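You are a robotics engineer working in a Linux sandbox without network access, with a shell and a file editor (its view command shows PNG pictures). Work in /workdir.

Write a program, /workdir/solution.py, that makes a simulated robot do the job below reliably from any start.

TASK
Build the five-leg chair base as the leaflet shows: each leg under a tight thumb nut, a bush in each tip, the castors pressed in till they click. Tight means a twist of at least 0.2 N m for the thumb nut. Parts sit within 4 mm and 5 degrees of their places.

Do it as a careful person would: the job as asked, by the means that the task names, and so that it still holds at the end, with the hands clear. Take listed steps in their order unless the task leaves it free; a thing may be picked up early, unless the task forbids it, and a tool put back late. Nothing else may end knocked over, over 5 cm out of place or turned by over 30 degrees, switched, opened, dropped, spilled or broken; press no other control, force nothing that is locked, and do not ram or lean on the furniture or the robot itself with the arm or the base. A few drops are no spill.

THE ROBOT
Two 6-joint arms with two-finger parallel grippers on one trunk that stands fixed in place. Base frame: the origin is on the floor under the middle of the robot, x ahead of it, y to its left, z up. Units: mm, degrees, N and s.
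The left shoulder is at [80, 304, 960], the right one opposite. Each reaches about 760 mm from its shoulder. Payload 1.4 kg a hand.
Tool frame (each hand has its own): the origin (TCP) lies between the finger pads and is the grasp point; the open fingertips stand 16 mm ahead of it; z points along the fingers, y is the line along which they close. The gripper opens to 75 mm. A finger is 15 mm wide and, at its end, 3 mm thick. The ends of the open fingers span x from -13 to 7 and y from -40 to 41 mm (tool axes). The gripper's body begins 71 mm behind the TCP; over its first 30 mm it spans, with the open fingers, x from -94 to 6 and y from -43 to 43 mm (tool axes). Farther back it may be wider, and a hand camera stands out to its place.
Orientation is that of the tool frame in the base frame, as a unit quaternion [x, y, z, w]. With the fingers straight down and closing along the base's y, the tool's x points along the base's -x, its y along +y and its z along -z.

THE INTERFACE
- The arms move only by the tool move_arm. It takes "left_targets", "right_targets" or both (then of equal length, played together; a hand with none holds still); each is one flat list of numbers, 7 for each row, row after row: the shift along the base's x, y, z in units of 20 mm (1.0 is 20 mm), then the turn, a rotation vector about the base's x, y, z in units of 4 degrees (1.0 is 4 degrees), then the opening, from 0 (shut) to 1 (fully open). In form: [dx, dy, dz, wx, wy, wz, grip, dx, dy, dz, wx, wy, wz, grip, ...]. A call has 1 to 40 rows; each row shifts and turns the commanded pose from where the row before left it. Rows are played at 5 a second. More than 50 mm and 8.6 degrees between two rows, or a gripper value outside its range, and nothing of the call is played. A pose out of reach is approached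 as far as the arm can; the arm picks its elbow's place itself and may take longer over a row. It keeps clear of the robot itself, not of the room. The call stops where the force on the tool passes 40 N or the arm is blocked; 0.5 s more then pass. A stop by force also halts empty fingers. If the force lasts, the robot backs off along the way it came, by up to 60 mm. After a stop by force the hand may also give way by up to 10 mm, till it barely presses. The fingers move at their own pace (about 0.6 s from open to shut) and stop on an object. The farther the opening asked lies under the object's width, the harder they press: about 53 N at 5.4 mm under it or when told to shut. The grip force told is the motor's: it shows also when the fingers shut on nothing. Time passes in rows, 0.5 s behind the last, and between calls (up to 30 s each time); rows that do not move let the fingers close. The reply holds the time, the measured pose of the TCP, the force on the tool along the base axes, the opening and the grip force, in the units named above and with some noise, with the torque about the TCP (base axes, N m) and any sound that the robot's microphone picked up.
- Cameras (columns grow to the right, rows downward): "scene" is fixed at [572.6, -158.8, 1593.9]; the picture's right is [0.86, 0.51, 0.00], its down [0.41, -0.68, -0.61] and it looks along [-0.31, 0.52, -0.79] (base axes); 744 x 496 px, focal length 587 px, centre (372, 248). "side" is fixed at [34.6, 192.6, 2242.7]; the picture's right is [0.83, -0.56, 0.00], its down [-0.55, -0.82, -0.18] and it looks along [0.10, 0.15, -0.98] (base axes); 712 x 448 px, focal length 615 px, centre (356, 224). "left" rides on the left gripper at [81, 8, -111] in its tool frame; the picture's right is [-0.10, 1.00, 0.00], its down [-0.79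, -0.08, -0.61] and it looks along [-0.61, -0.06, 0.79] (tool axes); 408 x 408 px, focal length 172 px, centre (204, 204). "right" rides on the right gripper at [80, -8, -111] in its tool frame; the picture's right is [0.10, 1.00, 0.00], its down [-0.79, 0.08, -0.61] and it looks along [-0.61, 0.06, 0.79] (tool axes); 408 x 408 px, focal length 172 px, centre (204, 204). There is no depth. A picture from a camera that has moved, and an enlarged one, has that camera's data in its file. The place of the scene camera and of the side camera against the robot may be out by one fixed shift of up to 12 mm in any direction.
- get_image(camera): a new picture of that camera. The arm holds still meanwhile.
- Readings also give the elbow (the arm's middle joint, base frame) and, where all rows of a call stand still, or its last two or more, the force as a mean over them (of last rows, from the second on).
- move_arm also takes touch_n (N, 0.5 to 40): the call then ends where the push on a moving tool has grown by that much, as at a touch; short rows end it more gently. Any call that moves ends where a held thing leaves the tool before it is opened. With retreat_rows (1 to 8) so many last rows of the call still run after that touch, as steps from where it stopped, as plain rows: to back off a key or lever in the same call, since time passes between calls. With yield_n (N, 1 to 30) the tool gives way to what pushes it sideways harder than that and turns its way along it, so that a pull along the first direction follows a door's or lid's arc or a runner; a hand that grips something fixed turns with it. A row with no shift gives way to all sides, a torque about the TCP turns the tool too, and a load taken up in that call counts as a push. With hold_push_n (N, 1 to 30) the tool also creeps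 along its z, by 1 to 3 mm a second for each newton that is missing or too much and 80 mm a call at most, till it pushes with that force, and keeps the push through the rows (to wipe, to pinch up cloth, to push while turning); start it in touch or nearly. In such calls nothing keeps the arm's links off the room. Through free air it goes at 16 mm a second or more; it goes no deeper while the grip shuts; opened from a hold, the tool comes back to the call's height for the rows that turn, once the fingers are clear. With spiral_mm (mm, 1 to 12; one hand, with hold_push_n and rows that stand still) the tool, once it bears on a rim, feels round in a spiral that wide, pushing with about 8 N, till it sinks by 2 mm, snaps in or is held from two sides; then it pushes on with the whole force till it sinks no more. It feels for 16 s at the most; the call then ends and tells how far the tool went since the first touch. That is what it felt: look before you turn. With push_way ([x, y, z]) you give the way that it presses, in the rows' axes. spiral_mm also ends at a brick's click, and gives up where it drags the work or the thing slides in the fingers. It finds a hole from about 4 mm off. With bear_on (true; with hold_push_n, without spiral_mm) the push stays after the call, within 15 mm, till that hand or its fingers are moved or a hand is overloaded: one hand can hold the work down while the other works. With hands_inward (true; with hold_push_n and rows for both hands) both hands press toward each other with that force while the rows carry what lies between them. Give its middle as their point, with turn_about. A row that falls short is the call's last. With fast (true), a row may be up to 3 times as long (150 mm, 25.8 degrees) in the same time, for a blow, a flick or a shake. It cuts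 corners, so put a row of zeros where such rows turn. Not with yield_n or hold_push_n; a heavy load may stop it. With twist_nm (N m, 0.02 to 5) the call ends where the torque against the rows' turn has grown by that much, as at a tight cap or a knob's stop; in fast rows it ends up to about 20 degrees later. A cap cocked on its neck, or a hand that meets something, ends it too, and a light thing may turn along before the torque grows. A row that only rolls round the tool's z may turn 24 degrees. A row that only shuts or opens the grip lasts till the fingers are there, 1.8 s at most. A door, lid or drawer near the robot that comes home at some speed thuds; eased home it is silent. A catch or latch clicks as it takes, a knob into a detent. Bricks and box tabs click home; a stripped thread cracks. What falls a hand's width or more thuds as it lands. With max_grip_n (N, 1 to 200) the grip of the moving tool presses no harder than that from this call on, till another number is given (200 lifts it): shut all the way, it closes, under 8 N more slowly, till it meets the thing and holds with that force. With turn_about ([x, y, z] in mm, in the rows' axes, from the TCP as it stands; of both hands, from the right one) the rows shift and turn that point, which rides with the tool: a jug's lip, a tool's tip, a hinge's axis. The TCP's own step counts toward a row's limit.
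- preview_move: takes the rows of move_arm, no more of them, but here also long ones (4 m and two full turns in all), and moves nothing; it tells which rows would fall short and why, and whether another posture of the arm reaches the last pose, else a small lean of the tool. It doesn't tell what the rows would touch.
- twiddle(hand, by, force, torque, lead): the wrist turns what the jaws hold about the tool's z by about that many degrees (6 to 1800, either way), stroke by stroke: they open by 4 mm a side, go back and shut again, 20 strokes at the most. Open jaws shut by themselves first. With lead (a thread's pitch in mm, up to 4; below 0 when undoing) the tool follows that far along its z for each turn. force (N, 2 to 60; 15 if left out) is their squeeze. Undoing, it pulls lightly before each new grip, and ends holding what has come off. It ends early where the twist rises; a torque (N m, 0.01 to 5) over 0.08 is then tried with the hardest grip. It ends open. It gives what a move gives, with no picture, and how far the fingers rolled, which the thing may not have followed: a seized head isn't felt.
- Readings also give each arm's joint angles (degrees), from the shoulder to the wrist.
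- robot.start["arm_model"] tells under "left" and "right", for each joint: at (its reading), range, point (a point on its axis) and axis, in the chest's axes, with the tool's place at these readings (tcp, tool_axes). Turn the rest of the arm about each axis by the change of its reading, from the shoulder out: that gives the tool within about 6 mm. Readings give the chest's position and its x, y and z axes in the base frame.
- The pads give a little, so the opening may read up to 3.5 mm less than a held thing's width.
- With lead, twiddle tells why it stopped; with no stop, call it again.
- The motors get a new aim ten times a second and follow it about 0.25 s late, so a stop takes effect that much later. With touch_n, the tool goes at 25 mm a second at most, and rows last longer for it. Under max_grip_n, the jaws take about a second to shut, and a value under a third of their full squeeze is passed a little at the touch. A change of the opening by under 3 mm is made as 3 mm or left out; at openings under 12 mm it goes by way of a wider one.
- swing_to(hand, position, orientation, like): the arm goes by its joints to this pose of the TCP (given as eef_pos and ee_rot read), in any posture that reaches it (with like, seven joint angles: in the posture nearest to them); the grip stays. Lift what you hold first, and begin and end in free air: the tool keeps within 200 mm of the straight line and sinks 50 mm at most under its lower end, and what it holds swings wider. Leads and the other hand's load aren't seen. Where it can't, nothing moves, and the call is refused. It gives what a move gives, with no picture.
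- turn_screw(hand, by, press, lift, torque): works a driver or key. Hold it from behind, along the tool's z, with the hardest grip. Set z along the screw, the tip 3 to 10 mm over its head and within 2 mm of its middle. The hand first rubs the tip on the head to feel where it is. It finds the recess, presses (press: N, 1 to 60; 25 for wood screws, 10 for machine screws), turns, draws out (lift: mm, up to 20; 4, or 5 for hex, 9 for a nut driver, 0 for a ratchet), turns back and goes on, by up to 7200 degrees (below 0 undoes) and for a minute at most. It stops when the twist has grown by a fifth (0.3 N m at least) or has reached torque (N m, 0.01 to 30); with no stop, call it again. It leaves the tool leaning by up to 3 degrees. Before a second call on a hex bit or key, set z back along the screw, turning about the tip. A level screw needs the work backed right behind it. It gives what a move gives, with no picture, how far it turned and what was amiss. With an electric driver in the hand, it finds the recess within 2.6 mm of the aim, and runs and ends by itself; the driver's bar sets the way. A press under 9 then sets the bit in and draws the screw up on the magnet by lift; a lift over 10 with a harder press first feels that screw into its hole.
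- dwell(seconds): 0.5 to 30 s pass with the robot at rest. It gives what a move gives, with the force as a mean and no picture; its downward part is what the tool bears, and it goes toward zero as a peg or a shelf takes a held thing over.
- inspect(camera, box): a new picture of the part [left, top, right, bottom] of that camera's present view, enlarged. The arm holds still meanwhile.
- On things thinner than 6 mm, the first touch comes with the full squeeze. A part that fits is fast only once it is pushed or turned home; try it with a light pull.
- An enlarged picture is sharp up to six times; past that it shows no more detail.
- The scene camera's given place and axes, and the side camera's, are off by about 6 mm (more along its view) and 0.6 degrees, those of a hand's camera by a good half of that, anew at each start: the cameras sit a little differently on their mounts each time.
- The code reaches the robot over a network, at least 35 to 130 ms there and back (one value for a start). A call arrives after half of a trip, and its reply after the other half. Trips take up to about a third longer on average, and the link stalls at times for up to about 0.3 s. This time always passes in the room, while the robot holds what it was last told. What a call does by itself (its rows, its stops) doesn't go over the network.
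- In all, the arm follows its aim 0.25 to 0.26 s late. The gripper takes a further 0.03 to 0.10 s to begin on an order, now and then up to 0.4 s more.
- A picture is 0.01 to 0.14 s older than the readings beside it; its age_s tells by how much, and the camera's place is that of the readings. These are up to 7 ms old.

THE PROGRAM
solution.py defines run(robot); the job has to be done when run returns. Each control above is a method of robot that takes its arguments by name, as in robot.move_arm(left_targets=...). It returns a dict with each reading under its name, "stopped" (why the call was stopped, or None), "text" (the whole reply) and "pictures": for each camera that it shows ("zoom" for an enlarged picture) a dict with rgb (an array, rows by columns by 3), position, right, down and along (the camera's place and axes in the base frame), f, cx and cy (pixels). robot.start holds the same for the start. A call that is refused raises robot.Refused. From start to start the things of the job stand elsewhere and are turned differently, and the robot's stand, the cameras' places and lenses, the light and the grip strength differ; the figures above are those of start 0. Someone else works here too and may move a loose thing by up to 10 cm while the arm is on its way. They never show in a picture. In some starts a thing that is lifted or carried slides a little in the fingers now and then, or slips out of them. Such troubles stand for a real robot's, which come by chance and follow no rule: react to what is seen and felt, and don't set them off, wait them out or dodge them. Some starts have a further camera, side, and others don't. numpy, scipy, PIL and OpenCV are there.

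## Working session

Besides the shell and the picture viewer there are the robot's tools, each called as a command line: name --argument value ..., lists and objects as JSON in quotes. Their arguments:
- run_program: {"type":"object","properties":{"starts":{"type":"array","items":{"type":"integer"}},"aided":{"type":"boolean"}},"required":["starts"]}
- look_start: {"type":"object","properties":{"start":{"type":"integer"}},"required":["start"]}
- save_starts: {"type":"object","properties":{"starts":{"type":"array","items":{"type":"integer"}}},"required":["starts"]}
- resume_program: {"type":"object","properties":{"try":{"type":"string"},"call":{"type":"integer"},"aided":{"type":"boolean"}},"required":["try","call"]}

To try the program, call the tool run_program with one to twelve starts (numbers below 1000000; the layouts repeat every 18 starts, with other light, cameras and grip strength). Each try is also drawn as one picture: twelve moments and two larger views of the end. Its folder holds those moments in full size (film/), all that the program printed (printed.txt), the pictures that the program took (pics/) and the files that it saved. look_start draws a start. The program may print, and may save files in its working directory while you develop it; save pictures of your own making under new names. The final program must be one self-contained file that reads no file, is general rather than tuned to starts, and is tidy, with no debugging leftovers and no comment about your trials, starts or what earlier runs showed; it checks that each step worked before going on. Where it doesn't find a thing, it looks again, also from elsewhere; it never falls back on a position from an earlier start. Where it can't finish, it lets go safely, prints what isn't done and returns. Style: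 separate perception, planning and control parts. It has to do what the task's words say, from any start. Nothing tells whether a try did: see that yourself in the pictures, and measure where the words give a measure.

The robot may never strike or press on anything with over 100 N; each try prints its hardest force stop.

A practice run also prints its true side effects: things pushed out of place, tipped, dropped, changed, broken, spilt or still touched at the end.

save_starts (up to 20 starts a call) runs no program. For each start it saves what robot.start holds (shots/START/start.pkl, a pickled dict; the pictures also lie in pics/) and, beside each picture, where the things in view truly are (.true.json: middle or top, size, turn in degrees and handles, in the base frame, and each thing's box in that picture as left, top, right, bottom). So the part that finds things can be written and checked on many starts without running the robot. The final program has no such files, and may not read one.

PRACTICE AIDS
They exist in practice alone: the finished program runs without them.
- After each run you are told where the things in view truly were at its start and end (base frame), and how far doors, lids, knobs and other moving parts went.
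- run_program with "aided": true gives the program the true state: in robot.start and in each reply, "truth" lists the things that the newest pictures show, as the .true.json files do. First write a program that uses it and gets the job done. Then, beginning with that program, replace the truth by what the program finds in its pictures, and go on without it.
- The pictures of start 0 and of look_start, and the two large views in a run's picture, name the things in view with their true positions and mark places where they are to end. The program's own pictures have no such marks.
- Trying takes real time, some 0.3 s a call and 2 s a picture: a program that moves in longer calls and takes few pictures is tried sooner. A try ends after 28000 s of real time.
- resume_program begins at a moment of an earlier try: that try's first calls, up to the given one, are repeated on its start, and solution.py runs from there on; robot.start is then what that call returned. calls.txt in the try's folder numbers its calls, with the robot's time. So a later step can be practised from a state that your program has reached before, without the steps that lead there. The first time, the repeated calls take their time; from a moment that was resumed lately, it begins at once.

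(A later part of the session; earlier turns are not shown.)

```bash
cd /workdir && cat m/00_head.py m/10_geometry.py m/20_models.py m/25_errors.py
```

```text
"""Builds the five-leg chair base: legs, thumb nuts, bushes, castors.

Lengths are in mm and angles in degrees. A pose is a 4 x 4 matrix in the base
frame. The file has these parts: geometry, models, perception, planning,
control and the job itself.
"""
import collections
import contextlib
import functools
import itertools

import cv2
import numpy as np
from scipy.spatial.transform import Rotation


class Trouble(Exception):
    """A step could not be done as planned."""


# =============================================================================
# Geometry
# =============================================================================

UP = np.array([0.0, 0.0, 1.0])


def shift(x=0.0, y=0.0, z=0.0):
    """Pose of a pure shift; arrays give a stack of poses."""
    x, y, z = np.broadcast_arrays(x, y, z)
    pose = np.tile(np.eye(4), x.shape + (1, 1))
    pose[..., 0, 3], pose[..., 1, 3], pose[..., 2, 3] = x, y, z
    return pose


def _turn(angle, i, j):
    angle = np.radians(angle)
    pose = np.tile(np.eye(4), np.shape(angle) + (1, 1))
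    pose[..., i, i] = pose[..., j, j] = np.cos(angle)
    pose[..., j, i] = np.sin(angle)
    pose[..., i, j] = -np.sin(angle)
    return pose


def turn_x(angle):
    return _turn(angle, 1, 2)


def turn_y(angle):
    return _turn(angle, 2, 0)


def turn_z(angle):
    return _turn(angle, 0, 1)


def make_pose(position, rotation):
    pose = np.eye(4)
    pose[:3, :3], pose[:3, 3] = rotation, position
    return pose


def inverse(pose):
    result = np.array(pose)
    result[..., :3, :3] = np.swapaxes(pose[..., :3, :3], -1, -2)
    result[..., :3, 3] = -(result[..., :3, :3] @ pose[..., :3, 3:])[..., 0]
    return result


def transform(pose, points):
    """Points (n, 3) under a pose or a stack of poses; a single point stays one."""
    points = np.asarray(points, float)
    if points.ndim == 1:
        return pose[..., :3, :3] @ points + pose[..., :3, 3]
    return points @ np.swapaxes(pose[..., :3, :3], -1, -2) + pose[..., None, :3, 3]


def nudge(step, pivot):
    """The motion that turns by step[3:] about the pivot and shifts by step[:3]."""
    rotation = Rotation.from_rotvec(step[3:], degrees=True).as_matrix()
    return make_pose(pivot - rotation @ pivot + step[:3], rotation)


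def about_upright(point, angle):
    """The turn, or turns, about the upright through a point."""
    return shift(*point) @ turn_z(angle) @ shift(*-point)


def difference(goal, pose):
    """Shift and rotation vector that lead from a pose to the goal."""
    rotation = Rotation.from_matrix(goal[..., :3, :3] @ np.swapaxes(pose[..., :3, :3], -1, -2))
    return np.concatenate([goal[..., :3, 3] - pose[..., :3, 3], rotation.as_rotvec(degrees=True)], -1)


def blend(start, goal, share):
    return nudge(difference(goal, start) * share, start[:3, 3]) @ start


def length(vector):
    return np.linalg.norm(vector, axis=-1)


def unit(vector):
    return vector / np.maximum(length(vector), 1e-9)[..., None]


def heading(vector):
    return np.degrees(np.arctan2(vector[..., 1], vector[..., 0]))


def angle_between(a, b):
    return np.degrees(np.arccos(np.clip((unit(a) * unit(b)).sum(-1), -1, 1)))


def wrap(angle, period=360.0):
    return (angle + period / 2) % period - period / 2


def righted(pose, axis, toward=UP):
    """The pose after the least turn about its origin that lays axis onto toward."""
    normal = unit(np.cross(axis, toward)) * angle_between(axis, toward)
    return nudge(np.r_[0, 0, 0, normal], pose[:3, 3]) @ pose


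# =============================================================================
# Models of the parts
# =============================================================================

BOARD_HALF = np.array([205.0, 450.0])
BOARD_THICKNESS = 9.0
RACK_HEIGHT = 25.0
RACK_HOLES = [(-165.0 + 76 * k, -380.0, RACK_HEIGHT) for k in range(5)]
PEGS = [(-165.0 + 76 * k, -310.0, 0.0) for k in range(5)]
STUD_RADIUS = 58.0          # from the middle of the hub
STUD_TOP = 60.0
PAD_RADIUS = 185.0
CHANNEL_FLOOR = 26.0
LEG_HEIGHT = 22.0
LEG_HOLE, LEG_SOCKET = -60.7, 69.3
SOCKET_RADIUS = STUD_RADIUS - LEG_HOLE + LEG_SOCKET
NUT_COLLAR, NUT_HEIGHT = 6.0, 16.0
BUSH_BODY, BUSH_HEIGHT = 16.0, 22.0
CASTOR_STEM = 21.2
CASTOR_AXLE = np.array([16.8, 0.0, 30.7])
WHEEL_RADIUS, WHEEL_FACE = 24.9, 24.4


class Shape:
    """Solids of a part, and the edges by which it shows in a picture.

    A solid is a pose, half sizes and a flag: a box, or a cylinder along z.
    An outline is the pair of lines at which the side of a cylinder turns away.
    """

    def __init__(self):
        self.solids, self.outlines = [], []
        self.points, self.tangents = np.zeros((0, 3)), np.zeros((0, 3))
        self.frame = np.eye(4)

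    def _edge(self, points, tangents):
        self.points = np.r_[self.points, transform(self.frame, points)]
        self.tangents = np.r_[self.tangents, tangents @ self.frame[:3, :3].T]

    def line(self, start, end, count):
        start, end = np.array(start, float), np.array(end, float)
        shares = np.linspace(0, 1, count + 2)[1:-1, None]
        self._edge(start + shares * (end - start), np.tile(unit(end - start), (count, 1)))

    def circle(self, x, z, radius, count, arc=(0, 360)):
        angles = np.radians(arc[0] + (np.arange(count) + 0.5) * (arc[1] - arc[0]) / count)
        cos, sin, zero = np.cos(angles), np.sin(angles), np.zeros(count)
        self._edge(np.c_[x + radius * cos, radius * sin, z + zero], np.c_[-sin, cos, zero])

    def circles(self, x, rows):
        """Circles round one axis; a row is a height, a radius and a number of points."""
        for row in rows:
            self.circle(x, *row)

    def outline(self, x, z_range, radius, count):
        for z in np.linspace(*z_range, count + 2)[1:-1]:
            self.outlines.append(np.r_[transform(self.frame, [x, 0, z]), self.frame[:3, 2], radius])

    def block(self, x_range, y_range, z_range):
        low, high = np.array([x_range, y_range, z_range], float).T
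        self.solids.append((self.frame @ shift(*(low + high) / 2), (high - low) / 2, False))

    def rod(self, x, z_range, radius):
        half = np.array([radius, radius, (z_range[1] - z_range[0]) / 2])
        self.solids.append((self.frame @ shift(x, 0, sum(z_range) / 2), half, True))

    def box(self, x_range, y_range, z_range, counts):
        self.block(x_range, y_range, z_range)
        for y, z in itertools.product(y_range, z_range):
            self.line([x_range[0], y, z], [x_range[1], y, z], counts[0])
        for x, z in itertools.product(x_range, z_range):
            self.line([x, y_range[0], z], [x, y_range[1], z], counts[1])
        for x, y in itertools.product(x_range, y_range):
            self.line([x, y, z_range[0]], [x, y, z_range[1]], counts[2])

    def cylinder(self, x, z_range, radius, count, outline_count=3):
        self.rod(x, z_range, radius)
        self.outline(x, z_range, radius, outline_count)
        for z in z_range:
            self.circle(x, z, radius, count)

    def edges(self, eye):
        """Edge points and their tangents as seen from one or many eyes (in the shape's frame)."""
        outlines = np.reshape(self.outlines, (-1, 7))
        centres, axes, radii = outlines[:, :3], outlines[:, 3:6], outlines[:, 6:]
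        across = eye[..., None, :] - centres
        across -= axes * (across * axes).sum(-1, keepdims=True)
        cos = np.minimum(radii / np.maximum(length(across), 1e-6)[..., None], 1.0)
        middle = centres + radii * cos * unit(across)
        aside = radii * np.sqrt(1 - cos ** 2) * np.cross(axes, unit(across))
        fixed = np.broadcast_to(self.points, eye.shape[:-1] + self.points.shape)
        return np.concatenate([fixed, middle + aside, middle - aside], -2), np.r_[self.tangents, axes, axes]


def board_shape():
    """The board with its rack, label and pegs; the origin is the middle of its top."""
    shape = Shape()
    x, y = BOARD_HALF
    shape.box((-x, x), (-y, y), (-BOARD_THICKNESS, 0), (40, 90, 0))
    shape.box((-185, 159), (-395, -365), (0, RACK_HEIGHT), (36, 5, 3))
    shape.block((-202, -186), (320, 440), (-1, 0.1))
    for hole, peg in zip(RACK_HOLES, PEGS):
        shape.frame = shift(*hole)
        shape.circle(0, 0, 5.6, 10)
        shape.frame = shift(*peg)
        shape.cylinder(0, (0, 9), 4.8, 8, 2)
    return shape


def hub_shape():
    """The hub on its star-shaped jig; the origin lies under its middle."""
    shape = Shape()
    for k in range(5):
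        shape.frame = turn_z(72 * k)
        shape.block((30, 200), (-22, 22), (4, 15))
        shape.box((172.4, 197.7), (-18.7, 18.7), (15, 25.5), (5, 6, 2))
        shape.block((30, 87.5), (-16.6, 16.6), (15, CHANNEL_FLOOR))
        for z in (15, CHANNEL_FLOOR):
            shape.line([87.5, -16.6, z], [87.5, 16.6, z], 5)
        for side in (-1, 1):
            shape.block((34, 87.5), sorted((13.1 * side, 16.6 * side)), (CHANNEL_FLOOR, 38))
            for z in (4.3, 15):
                shape.line([50, 21.9 * side, z], [200, 21.9 * side, z], 10)
            shape.line([45, 16.6 * side, 15], [87.5, 16.6 * side, 15], 5)
            shape.line([34, 16.6 * side, 38], [87.5, 16.6 * side, 38], 7)
            shape.line([87.5, 16.6 * side, 15], [87.5, 16.6 * side, 38], 3)
        shape.rod(STUD_RADIUS, (CHANNEL_FLOOR, STUD_TOP - 1), 3.9)
        shape.outline(STUD_RADIUS, (CHANNEL_FLOOR, STUD_TOP - 2), 3.9, 7)
        shape.circle(STUD_RADIUS, STUD_TOP, 2.95, 6)
        shape.circle(0, CHANNEL_FLOOR - 0.3, 46, 3, (22, 50))
    shape.frame = np.eye(4)
    shape.rod(0, (0, 15), 56)
    shape.rod(0, (15, CHANNEL_FLOOR), 46)
    shape.rod(0, (CHANNEL_FLOOR, 47.4), 29.5)
    shape.circles(0, [(47.4, 29.5, 36), (47.4, 25.2, 36)])
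    return shape


def leg_shape():
    """A leg along x with the socket at +x; the origin is under its middle."""
    shape = Shape()
    shape.block((-83.5, LEG_SOCKET), (-12.4, 12.4), (0, LEG_HEIGHT))
    shape.rod(LEG_SOCKET, (0, LEG_HEIGHT), 14.4)
    shape.outline(LEG_SOCKET, (0, LEG_HEIGHT), 14.4, 4)
    for z in (0.2, LEG_HEIGHT - 0.2):
        for y in (-12.4, 12.4):
            shape.line([-83.5, y, z], [61, y, z], 18)
        shape.line([-83.5, -12.4, z], [-83.5, 12.4, z], 6)
        shape.circle(LEG_SOCKET, z, 14.4, 18, (-120, 120))
    for y in (-12.4, 12.4):
        shape.line([-83.5, y, 0], [-83.5, y, LEG_HEIGHT], 4)
    shape.circles(LEG_HOLE, [(0.6, 4.55, 14), (LEG_HEIGHT - 0.6, 4.55, 14)])
    shape.circle(LEG_SOCKET, LEG_HEIGHT - 0.9, 8.58, 24)
    return shape


def nut_shape():
    """A thumb nut, collar down; the origin is the middle of its foot."""
    shape = Shape()
    shape.rod(0, (NUT_COLLAR, NUT_HEIGHT), 13.2)
    shape.outline(0, (NUT_COLLAR, NUT_HEIGHT), 13.35, 4)
    shape.cylinder(0, (0, NUT_COLLAR), 8.5, 12, 2)
    shape.circles(0, [(NUT_HEIGHT, 12.4, 18), (15.4, 12.95, 18), (6.5, 13.37, 28),
                      (NUT_HEIGHT, 4.98, 10), (15.33, 4.37, 10), (0.6, 4.4, 14)])
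    return shape


def bush_shape():
    """A bush, flange up; the origin is the middle of its foot."""
    shape = Shape()
    shape.rod(0, (BUSH_BODY, BUSH_HEIGHT), 12.03)
    shape.outline(0, (BUSH_BODY, BUSH_HEIGHT), 12.03, 2)
    shape.rod(0, (0, BUSH_BODY), 8.34)
    shape.outline(0, (1, BUSH_BODY), 8.34, 6)
    shape.circles(0, [(BUSH_HEIGHT, 11.64, 18), (21.53, 12.03, 18), (16.3, 12.03, 28), (0.9, 8.34, 22),
                      (BUSH_HEIGHT, 6.78, 12), (20.76, 5.54, 12), (0, 5.54, 16)])
    return shape


def wheels_shape(centre=(0, 0, 0)):
    """The twin wheels of a castor and the hood between them, round their centre, the axle along y."""
    shape = Shape()
    for side in (-1, 1):
        shape.frame = shift(*centre) @ turn_x(90 * side)
        shape.rod(0, (9.7, WHEEL_FACE), WHEEL_RADIUS - 0.8)
        shape.outline(0, (11, 23), WHEEL_RADIUS, 3)
        shape.rod(0, (0, 5.7), 20.9)
        shape.outline(0, (0, 5.7), 20.9, 2)
        shape.circles(0, [(9.7, 24.15, 32), (WHEEL_FACE, 22.9, 32), (WHEEL_FACE, 16.5, 16), (5.7, 20.9, 24)])
    shape.frame = np.eye(4)
    return shape


def castor_shape():
    """A castor, stem down and axle along y; the origin is the root of the stem."""
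    shape = wheels_shape(CASTOR_AXLE)
    shape.rod(0, (-CASTOR_STEM, 0), 5.4)
    shape.outline(0, (-CASTOR_STEM + 2, 0), 5.4, 8)
    shape.rod(0, (1.8, 33.7), 9)
    shape.outline(0, (1.8, 33.7), 9, 8)
    shape.circles(0, [(-CASTOR_STEM, 4.4, 10), (-16.1, 5.4, 8), (0, 7.4, 10), (1.8, 9, 16), (33.7, 9, 16)])
    return shape


def leaflet_shape():
    """The leaflet, leaning back toward +x; the origin is the middle of its lower edge."""
    shape = Shape()
    shape.block((0, 130), (-211, 211), (0, 2))
    shape.frame = turn_y(31)
    shape.block((0, 3), (-211, 211), (0, 308))
    corners = [(0, -211, 0), (0, 211, 0), (0, 211, 308), (0, -211, 308)]
    for start, end in zip(corners, corners[1:] + corners[:1]):
        shape.line(start, end, 30)
    return shape


def mount_shape():
    """The robot's own plate, mast and shoulders (base frame)."""
    shape = Shape()
    shape.block((-72, 170), (-432, 432), (815, 883))
    shape.rod(-45, (883, 1500), 35)
    for y in (-300, 300):
        shape.frame = shift(y=y)
        shape.rod(60, (883, 1200), 55)
    return shape


def offside_shape():
    """The table beyond the legs' end of the board, which is not surveyed (board's frame)."""
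    shape = Shape()
    shape.block((-300, 300), (BOARD_HALF[1] + 25, 900), (0, 55))
    return shape


SHAPES = {"board": board_shape(), "hub": hub_shape(), "leg": leg_shape(), "nut": nut_shape(),
          "bush": bush_shape(), "castor": castor_shape(), "wheels": wheels_shape(),
          "leaflet": leaflet_shape(), "mount": mount_shape(), "offside": offside_shape()}


class Body:
    """A thing in the room: its kind and its pose."""

    def __init__(self, kind, pose, shape=None):
        self.kind, self.shape, self.pose = kind, shape or SHAPES[kind], np.array(pose)
        self.merit = self.support = 0.0         # how clearly it was seen

    @property
    def position(self):
        return self.pose[:3, 3]

    def points(self):
        return transform(self.pose, self.shape.points)

    def solids(self):
        return [(self.pose @ pose, half, is_round) for pose, half, is_round in self.shape.solids]


# =============================================================================
# Model of the arms
# =============================================================================

MIRROR = {"left": -1, "right": 1}
JOINT_LOW = np.array([-145.0, -85.0, 23.0, -87.0, 4.0, -117.0])     # the elbow is kept a little bent
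JOINT_HIGH = np.array([145.0, 116.0, 172.0, 87.0, 176.0, 117.0])
STRETCHED = 36.0            # with the elbow straighter than this, friction reads as a large force
UPPER_ARM, FOREARM, WRIST_LINK = 264.0, (-60.0, 245.0), 74.0
WRIST_TO_TCP = np.array([44.0, 0.0, 166.3])
FINGERTIP = 16.0
FULL_OPENING = 75.0
FINGERS_DOWN = turn_y(180)


def shoulder(side):
    return np.array([60.0, -300.0 * MIRROR[side], 960.0])


def link_poses(side, joints):
    """Poses of the six links and of the tool for one or many sets of joint angles."""
    q, mirror = np.moveaxis(np.asarray(joints, float), -1, 0), MIRROR[side]
    steps = [shift(*shoulder(side)) @ turn_z(mirror * q[0]),
             shift(20) @ turn_y(q[1]),
             shift(z=UPPER_ARM) @ turn_y(q[2]),
             shift(FOREARM[0], 0, FOREARM[1]) @ turn_y(q[3]),
             shift(z=WRIST_LINK) @ turn_x(mirror * (q[4] - 90)),
             turn_z(mirror * q[5]),
             shift(*WRIST_TO_TCP)]
    return list(itertools.accumulate(steps, np.matmul))


def forward(side, joints):
    return link_poses(side, joints)[-1]


def backward(side, tool):
    """Joint angles for one or many tool poses; where the arm is too short, it is stretched toward them."""
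    mirror = MIRROR[side]
    wrist = transform(tool, -WRIST_TO_TCP) - shoulder(side)
    swing = heading(wrist)
    local = turn_z(-swing) @ tool
    lean = -np.degrees(np.arcsin(np.clip(local[..., 1, 2], -1, 1)))
    pitch = np.degrees(np.arctan2(local[..., 0, 2], local[..., 2, 2])) % 360
    roll = heading((inverse(turn_y(pitch) @ turn_x(lean)) @ local)[..., :3, 0])
    out = length(wrist[..., :2]) - 20 - WRIST_LINK * np.sin(np.radians(pitch))
    up = wrist[..., 2] - WRIST_LINK * np.cos(np.radians(pitch))
    forearm = np.hypot(*FOREARM)
    cos = (out ** 2 + up ** 2 - UPPER_ARM ** 2 - forearm ** 2) / (2 * UPPER_ARM * forearm)
    bend = np.arccos(np.clip(cos, -1, 1))
    lift = np.degrees(np.arctan2(out, up)
                      - np.arctan2(forearm * np.sin(bend), UPPER_ARM + forearm * np.cos(bend)))
    elbow = np.degrees(bend + np.arctan2(-FOREARM[0], FOREARM[1]))
    return np.stack([mirror * swing, lift, elbow, pitch - lift - elbow,
                     90 + mirror * lean, mirror * roll], -1)


def within_limits(joints):
    """Joint angles that can be held and leave the tool as nearly as may be where these put it."""
    too_straight = np.maximum(JOINT_LOW[2] - joints[..., 2:3], 0)
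    return np.clip(joints + too_straight * [0, -0.49, 1, -0.51, 0, 0], JOINT_LOW, JOINT_HIGH)


def joint_axes(side, links):
    mirror = MIRROR[side]
    columns = [(2, mirror), (1, 1), (1, 1), (1, 1), (0, mirror), (2, mirror)]
    return np.array([sign * link[..., :3, column] for link, (column, sign) in zip(links, columns)])


def jacobian(side, joints, point=None):
    """Shift of a point on the tool (mm) and turn of the tool (degrees) for a degree of each joint."""
    links = link_poses(side, joints)
    axes = joint_axes(side, links)
    point = links[6][:3, 3] if point is None else point
    levers = point - np.array([link[:3, 3] for link in links[:6]])
    return np.c_[np.radians(np.cross(axes, levers)), axes].T


def gravity_torques(side, joints):
    """Rough torques (N m) that the arm's own weight puts on its joints."""
    links = link_poses(side, joints)
    axes, torques = joint_axes(side, links), np.zeros(np.shape(joints))
    masses = [(1.2, [0, 0, 132]), (1.0, [-50, 0, 122]), (0.45, [-50, 0, 60]), (0.4, [0, 0, 0]),
              (0.7, [5, 0, 75])]
    for index, (mass, centre) in enumerate(masses, 1):
        place = transform(links[index], centre)
        for joint in range(1, index + 1):
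            lever, axis = place - links[joint][..., :3, 3], axes[joint]
            torques[..., joint] += 9.81e-3 * mass * (lever[..., 0] * axis[..., 1] - lever[..., 1] * axis[..., 0])
    return torques


FINGER_PROFILE = [(16, -8, 3), (-12, -30, 7.5), (-36, -58, 18), (-48, -100, 22), (-68, -100, 24)]
FINGER_FRONT = 5.6          # each row above: z, the heel's x and the thickness there


def finger_shape(opening):
    """The outlines of both fingers as the hand's camera sees them (tool frame)."""
    shape = Shape()
    for side in (-1, 1):
        for start, end, count in [((5.6, 3.0, 11), (5.6, 7.0, -12), 10), ((5.5, 9.2, -17.7), (5.6, 15.4, -31.7), 6),
                                  ((3, 0.3, 16), (-6, 0.3, 16), 6), ((-8.5, 0.2, 14), (-18.3, 0.1, 1.2), 6),
                                  ((-18.3, 0.1, 1.2), (-36.4, 1.2, -19.4), 8)]:
            shape.line(*[(x, side * (opening / 2 + y), z) for x, y, z in (start, end)], count)
    return shape


def hand_hulls(opening):
    """The fingers and the gripper's body as convex pieces (corner points in the tool frame)."""
    pieces = []
    for side, pair in itertools.product((-1, 1), zip(FINGER_PROFILE, FINGER_PROFILE[1:])):
        pieces.append([(x, side * (opening / 2 + y), z) for z, heel, thickness in pair
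                       for x in (heel, FINGER_FRONT) for y in (0, thickness)])
    pieces.append(list(itertools.product((-94, 7), (-46, 46), (-90, -60))))
    pieces.append(list(itertools.product((-74, -14), (-31, 31), (-200, -90))))
    return [np.array(piece, float) for piece in pieces]


def finger_points(opening):
    """Points on the fingers' ends, close enough together to test for collisions (tool frame)."""
    levels = np.array([16, 10, 3, -4, -12, -20, -28])
    heels, thicknesses = (np.interp(-levels, -np.array(FINGER_PROFILE)[:, 0], np.array(FINGER_PROFILE)[:, k])
                          for k in (1, 2))
    return np.array([(x, side * (opening / 2 + y), z) for z, heel, thickness in zip(levels, heels, thicknesses)
                     for x in np.linspace(FINGER_FRONT, heel, int((FINGER_FRONT - heel) / 14) + 2)
                     for y in (0, thickness) for side in (-1, 1)])


def hand_points(side, opening):
    """Points on the rest of the hand and round its camera (tool frame)."""
    fingers = [(x, way * (opening / 2 + y), z) for z, heel, thickness in FINGER_PROFILE[2:4]
               for x in np.linspace(FINGER_FRONT, heel, 4) for y in (0, thickness) for way in (-1, 1)]
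    body = itertools.product((-94, -60, -27, 7), (-46, 0, 46), (-66, -100))
    wrist = itertools.product((-85, -3), (-40, 40), (-150, -200))
    ball = unit(np.array([way for way in itertools.product((-1, 0, 1), repeat=3) if any(way)], float))
    return np.r_[fingers, list(body), list(wrist), [80, -8 * MIRROR[side], -111] + 15 * ball, [[45, 0, -111]]]


def arm_hulls(links):
    """Boxes round the links and the hand (corner points in the base frame)."""
    boxes = [(1, (-50, 50), (-50, 50), (-50, 310)), (2, (-105, 45), (-50, 50), (-40, 290)),
             (3, (-95, 45), (-45, 45), (0, 115)), (6, (-105, 10), (-70, 70), (-170, 16)),
             (6, (0, 105), (-30, 30), (-150, -95))]
    return [transform(links[link], list(itertools.product(*ranges))) for link, *ranges in boxes]


class ArmErrors:
    """Where the tool and its camera truly are for given joint readings.

    The values are the shift and turn of the arm's foot, the offsets of the six
    joints, the shift and turn of the camera on its mount, and the sag of the big
    and of the small joints. A sense tells, from -1 to 1, which way each joint last moved.
    """

    LIKELY = np.r_[np.zeros(18), 0.05, 0.45]
    SPREAD = np.r_[[15.0] * 3, [0.7] * 3, [2.0] * 6, [3.5] * 3, [0.5] * 3, 0.03, 0.15]
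    BACKLASH = np.array([0.12, 0.07, 0.04, 0.03, 0.08, 0.06])
    SCATTER = np.diag([0.7] * 3 + [0.12] * 3) ** 2

    def __init__(self, side, stated_mount):
        self.side, self.stated_mount = side, stated_mount
        self.values, self.covariance = self.LIKELY.copy(), np.diag(self.SPREAD ** 2)
        self.sightings = []

    def foot(self, values=None):
        return nudge((self.values if values is None else values)[:6], shoulder(self.side))

    def _deviation(self, values, torques, sense):
        return values[6:12] + np.r_[0, values[[18, 18, 19, 19]], 0] * torques - self.BACKLASH * sense

    def mount(self, values=None):
        values = self.values if values is None else values
        return nudge(values[12:18], self.stated_mount[:3, 3]) @ self.stated_mount

    def links(self, joints, sense=0.0):
        true_joints = joints + self._deviation(self.values, gravity_torques(self.side, joints), sense)
        return self.foot() @ np.array(link_poses(self.side, true_joints))

    def joints_for(self, tool, sense=0.0):
        """The readings at which the tool truly has this pose or these poses."""
        joints = backward(self.side, inverse(self.foot()) @ tool)
        return joints - self._deviation(self.values, gravity_torques(self.side, joints), sense)

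    def _cameras(self, values, joints, sense):
        """Camera poses for rows of readings; a row of NaN stands for the tool's own frame."""
        true_joints = joints + self._deviation(values, gravity_torques(self.side, joints), sense)
        tools = self.foot(values) @ forward(self.side, true_joints)
        return np.where(np.isnan(tools[:, :1, 3:]), np.eye(4), tools) @ self.mount(values)

    def _slopes(self, joints, sense):
        cameras = self._cameras(self.values, joints, sense)
        slopes = [difference(self._cameras(self.values + step, joints, sense), cameras) / step.sum()
                  for step in np.diag(self.SPREAD) * 1e-3]
        return cameras, np.stack(slopes, -1)

    def camera_covariance(self, joints, sense):
        slopes = self._slopes(joints[None], sense[None])[1][0]
        return slopes @ self.covariance @ slopes.T + self.SCATTER

    def learn(self, joints, sense, camera_pose, covariance):
        """Takes in where the camera was found at these readings, and fits all sightings anew."""
        self.sightings.append((joints, sense, camera_pose, np.linalg.inv(4 * covariance + self.SCATTER)))
        joints, sense, found, weights = (np.array(column) for column in zip(*self.sightings))
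        for turn in range(6):
            cameras, slopes = self._slopes(joints, sense)
            misses = difference(found, cameras)
            surprise = np.einsum("ni,nij,nj->n", misses, weights, misses)
            trust = weights / (1 + (turn > 1) * surprise / 15)[:, None, None]
            self.covariance = np.linalg.inv(np.diag(self.SPREAD ** -2)
                                            + np.einsum("nia,nij,njb->ab", slopes, trust, slopes))
            self.values = self.values + self.covariance @ (
                np.einsum("nia,nij,nj->a", slopes, trust, misses) + (self.LIKELY - self.values) / self.SPREAD ** 2)
```

```bash
cd /workdir && cat m/60_control.py
```

```text
# =============================================================================
# Control
# =============================================================================

class Arm:
    """One arm: its readings, its true pose and its moves.

    Friction makes a joint trail its command by LAG, and load by a bias that is
    learnt on the way, so every path is played with that much lead. Steps too small
    for that are made by short kicks of the command.
    """

    LAG = np.array([0.33, 1.3, 0.75, 0.62, 0.57, 0.53])
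    KICK_YIELD = np.array([0.6, 0.5, 0.65, 0.35, 0.33, 0.4])
    STIFFNESS = np.array([80.0, 80.0, 80.0, 10.0, 10.0, 10.0])      # N m / rad
    ROW_SHIFT, ROW_TURN, MAX_ROWS = 48.0, 8.3, 40

    def __init__(self, robot, side, picture):
        self.robot, self.side, self.lens = robot, side, Lens(picture)
        self.take_readings(robot.start)
        self.command, self.grip = forward(side, self.joints), self.width
        self.errors = ArmErrors(side, inverse(self.command) @ stated_camera_pose(picture))
        self.sense, self.correction = np.zeros(6), np.eye(4)
        self.bias = np.array([0.0, -0.3, 0.0, 0.0, 0.0, 0.0])
        self.kick_threshold = np.outer([1.7, 1.7], self.LAG)
        self.load, self.hold = None, None       # the part in the fingers and its pose in the tool frame
        self.clicked = False

    # ---- readings and true poses

    def take_readings(self, reply):
        joints, position, quaternion, force, moment = (
            np.array(reply[f"{self.side}_{name}"], float)
            for name in ("joint angles", "eef_pos", "ee_rot", "contact_force", "moment"))
        joints = np.delete(joints, 2)
        pose = make_pose(position, Rotation.from_quat(quaternion).as_matrix())
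        weights = np.array([1.0, 1.0, 1.0, 0.5, 0.5, 0.5])
        slopes = jacobian(self.side, joints) * weights[:, None]
        miss = difference(pose, forward(self.side, joints)) * weights
        self.joints = joints + np.linalg.solve(slopes.T @ slopes + np.eye(6), slopes.T @ miss)
        self.force, self.moment = force, moment
        self.width, self.squeeze = reply[f"{self.side}_grip_width"], reply[f"{self.side}_finger_force"]

    def tool_at(self, joints):
        return self.correction @ self.errors.links(joints, self.sense)[-1]

    @property
    def tool(self):
        return self.tool_at(self.joints)

    def joints_for(self, tool):
        return within_limits(self.errors.joints_for(inverse(self.correction) @ tool))

    def correct(self, camera):
        """Takes the camera's fitted pose as the truth round about here."""
        self.correction = camera.pose @ inverse(self.tool @ self.errors.mount()) @ self.correction

    @property
    def load_pose(self):
        return self.tool @ self.hold

    def points(self):
        """Points on the hand and on what it holds (tool frame)."""
        load = transform(self.hold, self.load.shape.points[::3]) if self.load else np.zeros((0, 3))
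        return np.r_[finger_points(self.width), hand_points(self.side, self.width), load]

    # ---- pictures

    def view(self, picture, camera=None):
        """A view of this arm's camera, in which the hand itself is hidden."""
        view = View(picture, camera or Camera(self.tool @ self.errors.mount()))
        for corners in hand_hulls(self.width):
            view.hide(transform(view.camera.pose @ inverse(self.errors.mount()), corners), 1.0)
        return view

    def picture(self):
        return self.robot.get_image(camera=self.side)["pictures"][self.side]

    def look(self):
        return self.view(self.picture())

    def look_at(self, point, radius, camera=None):
        """An enlarged view round a point, or None where the camera does not cover it."""
        camera = camera or Camera(self.tool @ self.errors.mount())
        box = self.lens.box_round(transform(inverse(camera.pose), point), radius)
        return box and self.view(self.robot.inspect(camera=self.side, box=box)["pictures"]["zoom"], camera)

    # ---- moves

    def call(self, name, **options):
        reply = getattr(self.robot, name)(**options)
        self.take_readings(reply)
        self.clicked |= any(sound in reply["text"].partition("heard")[2] for sound in ("snap", "click"))
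        return reply

    def send(self, commands, grip=None, **options):
        """Plays commanded joint angles, a row for each; returns why the arm was stopped, if it was."""
        self.grip = float(np.clip(self.grip if grip is None else grip, 0, FULL_OPENING))
        rows = []
        for goal in forward(self.side, commands):
            step, self.command = difference(goal, self.command), goal
            count = int(max(length(step[:3]) / self.ROW_SHIFT, length(step[3:]) / self.ROW_TURN)) + 1
            rows += [np.r_[step[:3] / 20 / count, step[3:] / 4 / count, self.grip / FULL_OPENING]] * count
        for first in range(0, len(rows), self.MAX_ROWS):
            targets = np.concatenate(rows[first:first + self.MAX_ROWS]).tolist()
            stopped = self.call("move_arm", **{f"{self.side}_targets": targets}, **options)["stopped"]
            if stopped:
                self.anchor()
                if self.load and "left the tool" in stopped:
                    raise Trouble(f"the {self.load.kind} slipped out of the fingers")
                return stopped
        return None

    def anchor(self):
        """Sets the command anew to where the arm is, as a stop leaves it unknown."""
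        goal, self.command = forward(self.side, within_limits(self.joints + self.bias)), forward(self.side, self.joints)
        with contextlib.suppress(self.robot.Refused):
            self.call("swing_to", hand=self.side, position=goal[:3, 3].tolist(),
                      orientation=Rotation.from_matrix(goal[:3, :3]).as_quat().tolist(),
                      like=np.insert(self.joints, 2, 0).tolist())
            self.command = goal

    def lead(self, force, point=None):
        """How far the joints' commands must run ahead for a point on the tool (base frame) to push so."""
        return np.degrees(np.degrees(jacobian(self.side, self.joints, point)[:3].T @ force) / 1000 / self.STIFFNESS)

    def go(self, path, grip=None, rest=2, force=None, again=True):
        """Moves along a path of joint readings; one through free air (with no force) refines the bias."""
        commands, joints, run = [], self.joints, np.zeros(6)
        ahead = self.bias + (0 if force is None else self.lead(force))
        for target in path:
            step, joints = target - joints, target
            self.sense = np.clip(self.sense + step / 0.1, -1, 1)
            run = np.where(run * step < 0, 0, run) + step
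            commands.append(target + ahead + self.LAG * np.clip(run / 0.1, -1, 1))
        stopped = self.send(commands + commands[-1:] * rest, grip)
        if stopped and again and self.joints[2] < STRETCHED:
            self.go(path[length(path - self.joints).argmin():], grip, rest, force, False)
        elif stopped:
            raise Trouble(f"the {self.side} arm was {stopped}")
        elif force is None and rest >= 2:
            self.bias = self.bias + 0.4 * (abs(run) > 1.2) * np.clip(joints - self.joints, -0.8, 0.8)

    def lift(self, height, step=8.0):
        self.go(self.line(raised(self.errors, self.tool, height), step))

    def push(self, goal, force, point=None, stir=0.0):
        """Aims for a goal close by, and pushes with that force besides; stir is a level force that goes once round."""
        joints = self.joints_for(goal)
        ways = np.sign(joints - self.joints) * (abs(joints - self.joints) > 0.3)
        self.sense = np.where(ways, ways, self.sense)
        turns = np.arange(0, 406, 45.0) if stir else []
        forces = [force + transform(turn_z(turn), [stir, 0, 0]) for turn in turns] + [force] * 3
        return self.send([joints + self.bias + self.LAG * ways + self.lead(each, point) for each in forces])

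    def set_grip(self, grip, rows=3, **options):
        """Opens or shuts the fingers while the joints are left at ease."""
        return self.send([self.joints + self.bias] * rows, grip, **options)

    def line(self, goal, step=12.0):
        """Joint readings along the straight line from the tool's true pose to the goal."""
        start = self.tool
        way = difference(goal, start)
        count = int(max(length(way[:3]), 4 * length(way[3:])) / step) + 1
        joints = self.joints_for(np.array([blend(start, goal, k / count) for k in range(count + 1)]))
        sense = np.clip(self.sense + (joints[-1] - joints[0]) / 0.1, -1, 1)
        return joints[1:] + ArmErrors.BACKLASH * sense

    def kick(self, steps):
        """Shifts joints by fractions of a degree, and learns how hard a kick that takes."""
        before, ways, kicked = self.joints, (steps > 0).astype(int), np.flatnonzero(steps)
        ease = before + self.bias
        push = np.sign(steps) * self.kick_threshold[ways, np.arange(6)] + steps / self.KICK_YIELD
        self.send([ease, ease + push, ease])
        moved = self.joints - before
        short = np.sign(steps) * (steps - moved) / self.KICK_YIELD
        self.kick_threshold[ways[kicked], kicked] += 0.5 * np.clip(short, -0.6, 0.6)[kicked]
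        self.kick_threshold = np.clip(self.kick_threshold, 0.7 * self.LAG, 4 * self.LAG)
        self.sense = np.clip(self.sense + np.where(steps != 0, moved, 0) / 0.1, -1, 1)

    def dip_angle(self, point, height):
        """The turn of the shoulder alone that takes a point (tool frame) to that height."""
        angle = 0.0
        for _ in range(3):
            joints = self.joints + angle * np.eye(6)[1]
            place = transform(self.tool_at(joints), point)
            angle += (height - place[2]) / jacobian(self.side, joints, place)[2, 1]
        return angle

    def dip(self, point, height, push=0.0):
        """Lowers or lifts by the shoulder alone, so that the other joints stay exactly put."""
        angle = self.dip_angle(point, height)
        lead = np.sign(angle) * self.LAG[1] + self.lead(-push * UP)[1]
        ease, count = self.joints + self.bias, int(abs(angle) / 0.6) + 1
        turns = np.r_[lead * 0.7, lead + np.linspace(0, angle, count + 1)[1:], lead + angle]
        self.sense[1] = np.sign(angle)
        self.send(ease + turns[:, None] * np.eye(6)[1])

    def settle(self, point, height, tolerance=1.2):
        """Dips, with more lead each time, till the point is at that height; returns how far over it the point stays."""
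        extra = 0.0
        for _ in range(4):
            self.dip(point, height - extra)
            miss = transform(self.tool, point)[2] - height
            if abs(miss) < tolerance:
                break
            extra += np.clip(0.9 * miss, -4, 4)
        return miss

    def trim(self, goal, point, tolerance, tilt_weight=0.4, yaw_weight=0.6):
        """Kicks the joints till a dip would take the point (tool frame) to its place at the goal; returns how often."""
        target = transform(goal, point)
        for kicks in range(7):
            joints = self.joints + self.dip_angle(point, target[2]) * np.eye(6)[1]
            tool = self.tool_at(joints)
            miss = np.r_[target - transform(tool, point), difference(goal, tool)[3:]]
            weights = np.array([1, 1, 10, tilt_weight, tilt_weight, yaw_weight + 0.01])
            coarse = length(miss[:2]) > 2.5 or length(miss[3:] * weights[3:]) > 0.7
            if length(miss[:2]) < tolerance and not coarse:
                break
            costs = np.array([0.3, 0.01, 0.6, 0.2, 0.2, 0.3] if coarse else [1e3, 0.01, 1e3, 0.2, 0.2, 1e3])
            slopes = jacobian(self.side, joints, transform(tool, point)) * weights[:, None]
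            steps = np.linalg.solve(slopes.T @ slopes + np.diag(costs ** 2), slopes.T @ (miss * weights))
            steps[1] = 0
            self.kick(np.where(abs(steps) > [0.06, 1, 0.15, 0.03, 0.04, 0.15], np.clip(0.85 * steps, -0.8, 0.8), 0))
        return kicks

    def lower(self, goal, point):
        """Takes the tool straight down to a pose, with the least error at that point (tool frame)."""
        self.go(self.line(shift(z=3) @ goal, 6))
        if self.force[2] < 13:
            self.trim(goal, point, 1.2)
            if self.settle(point, transform(goal, point)[2]) < 4.5:
                return
        raise Trouble("the hand met something on its way down")

    def release(self, spare, lift):
        """Eases the joints, opens the fingers by that much and lifts them away."""
        self.set_grip(0, 2)
        self.load = None
        self.set_grip(self.width + spare)
        self.lift(lift)

    def is_caught(self):
        """Whether the tool fails to follow a slight push to either side."""
        start, places = self.tool, []
        aside = unit(np.cross(UP, start[:3, 3] - shoulder(self.side)))
        for step in (4, -4, 0):
            self.push(shift(*step * aside) @ start, np.zeros(3))
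            places.append(self.tool[:3, 3] @ aside)
        return places[0] - places[1] < 4
```

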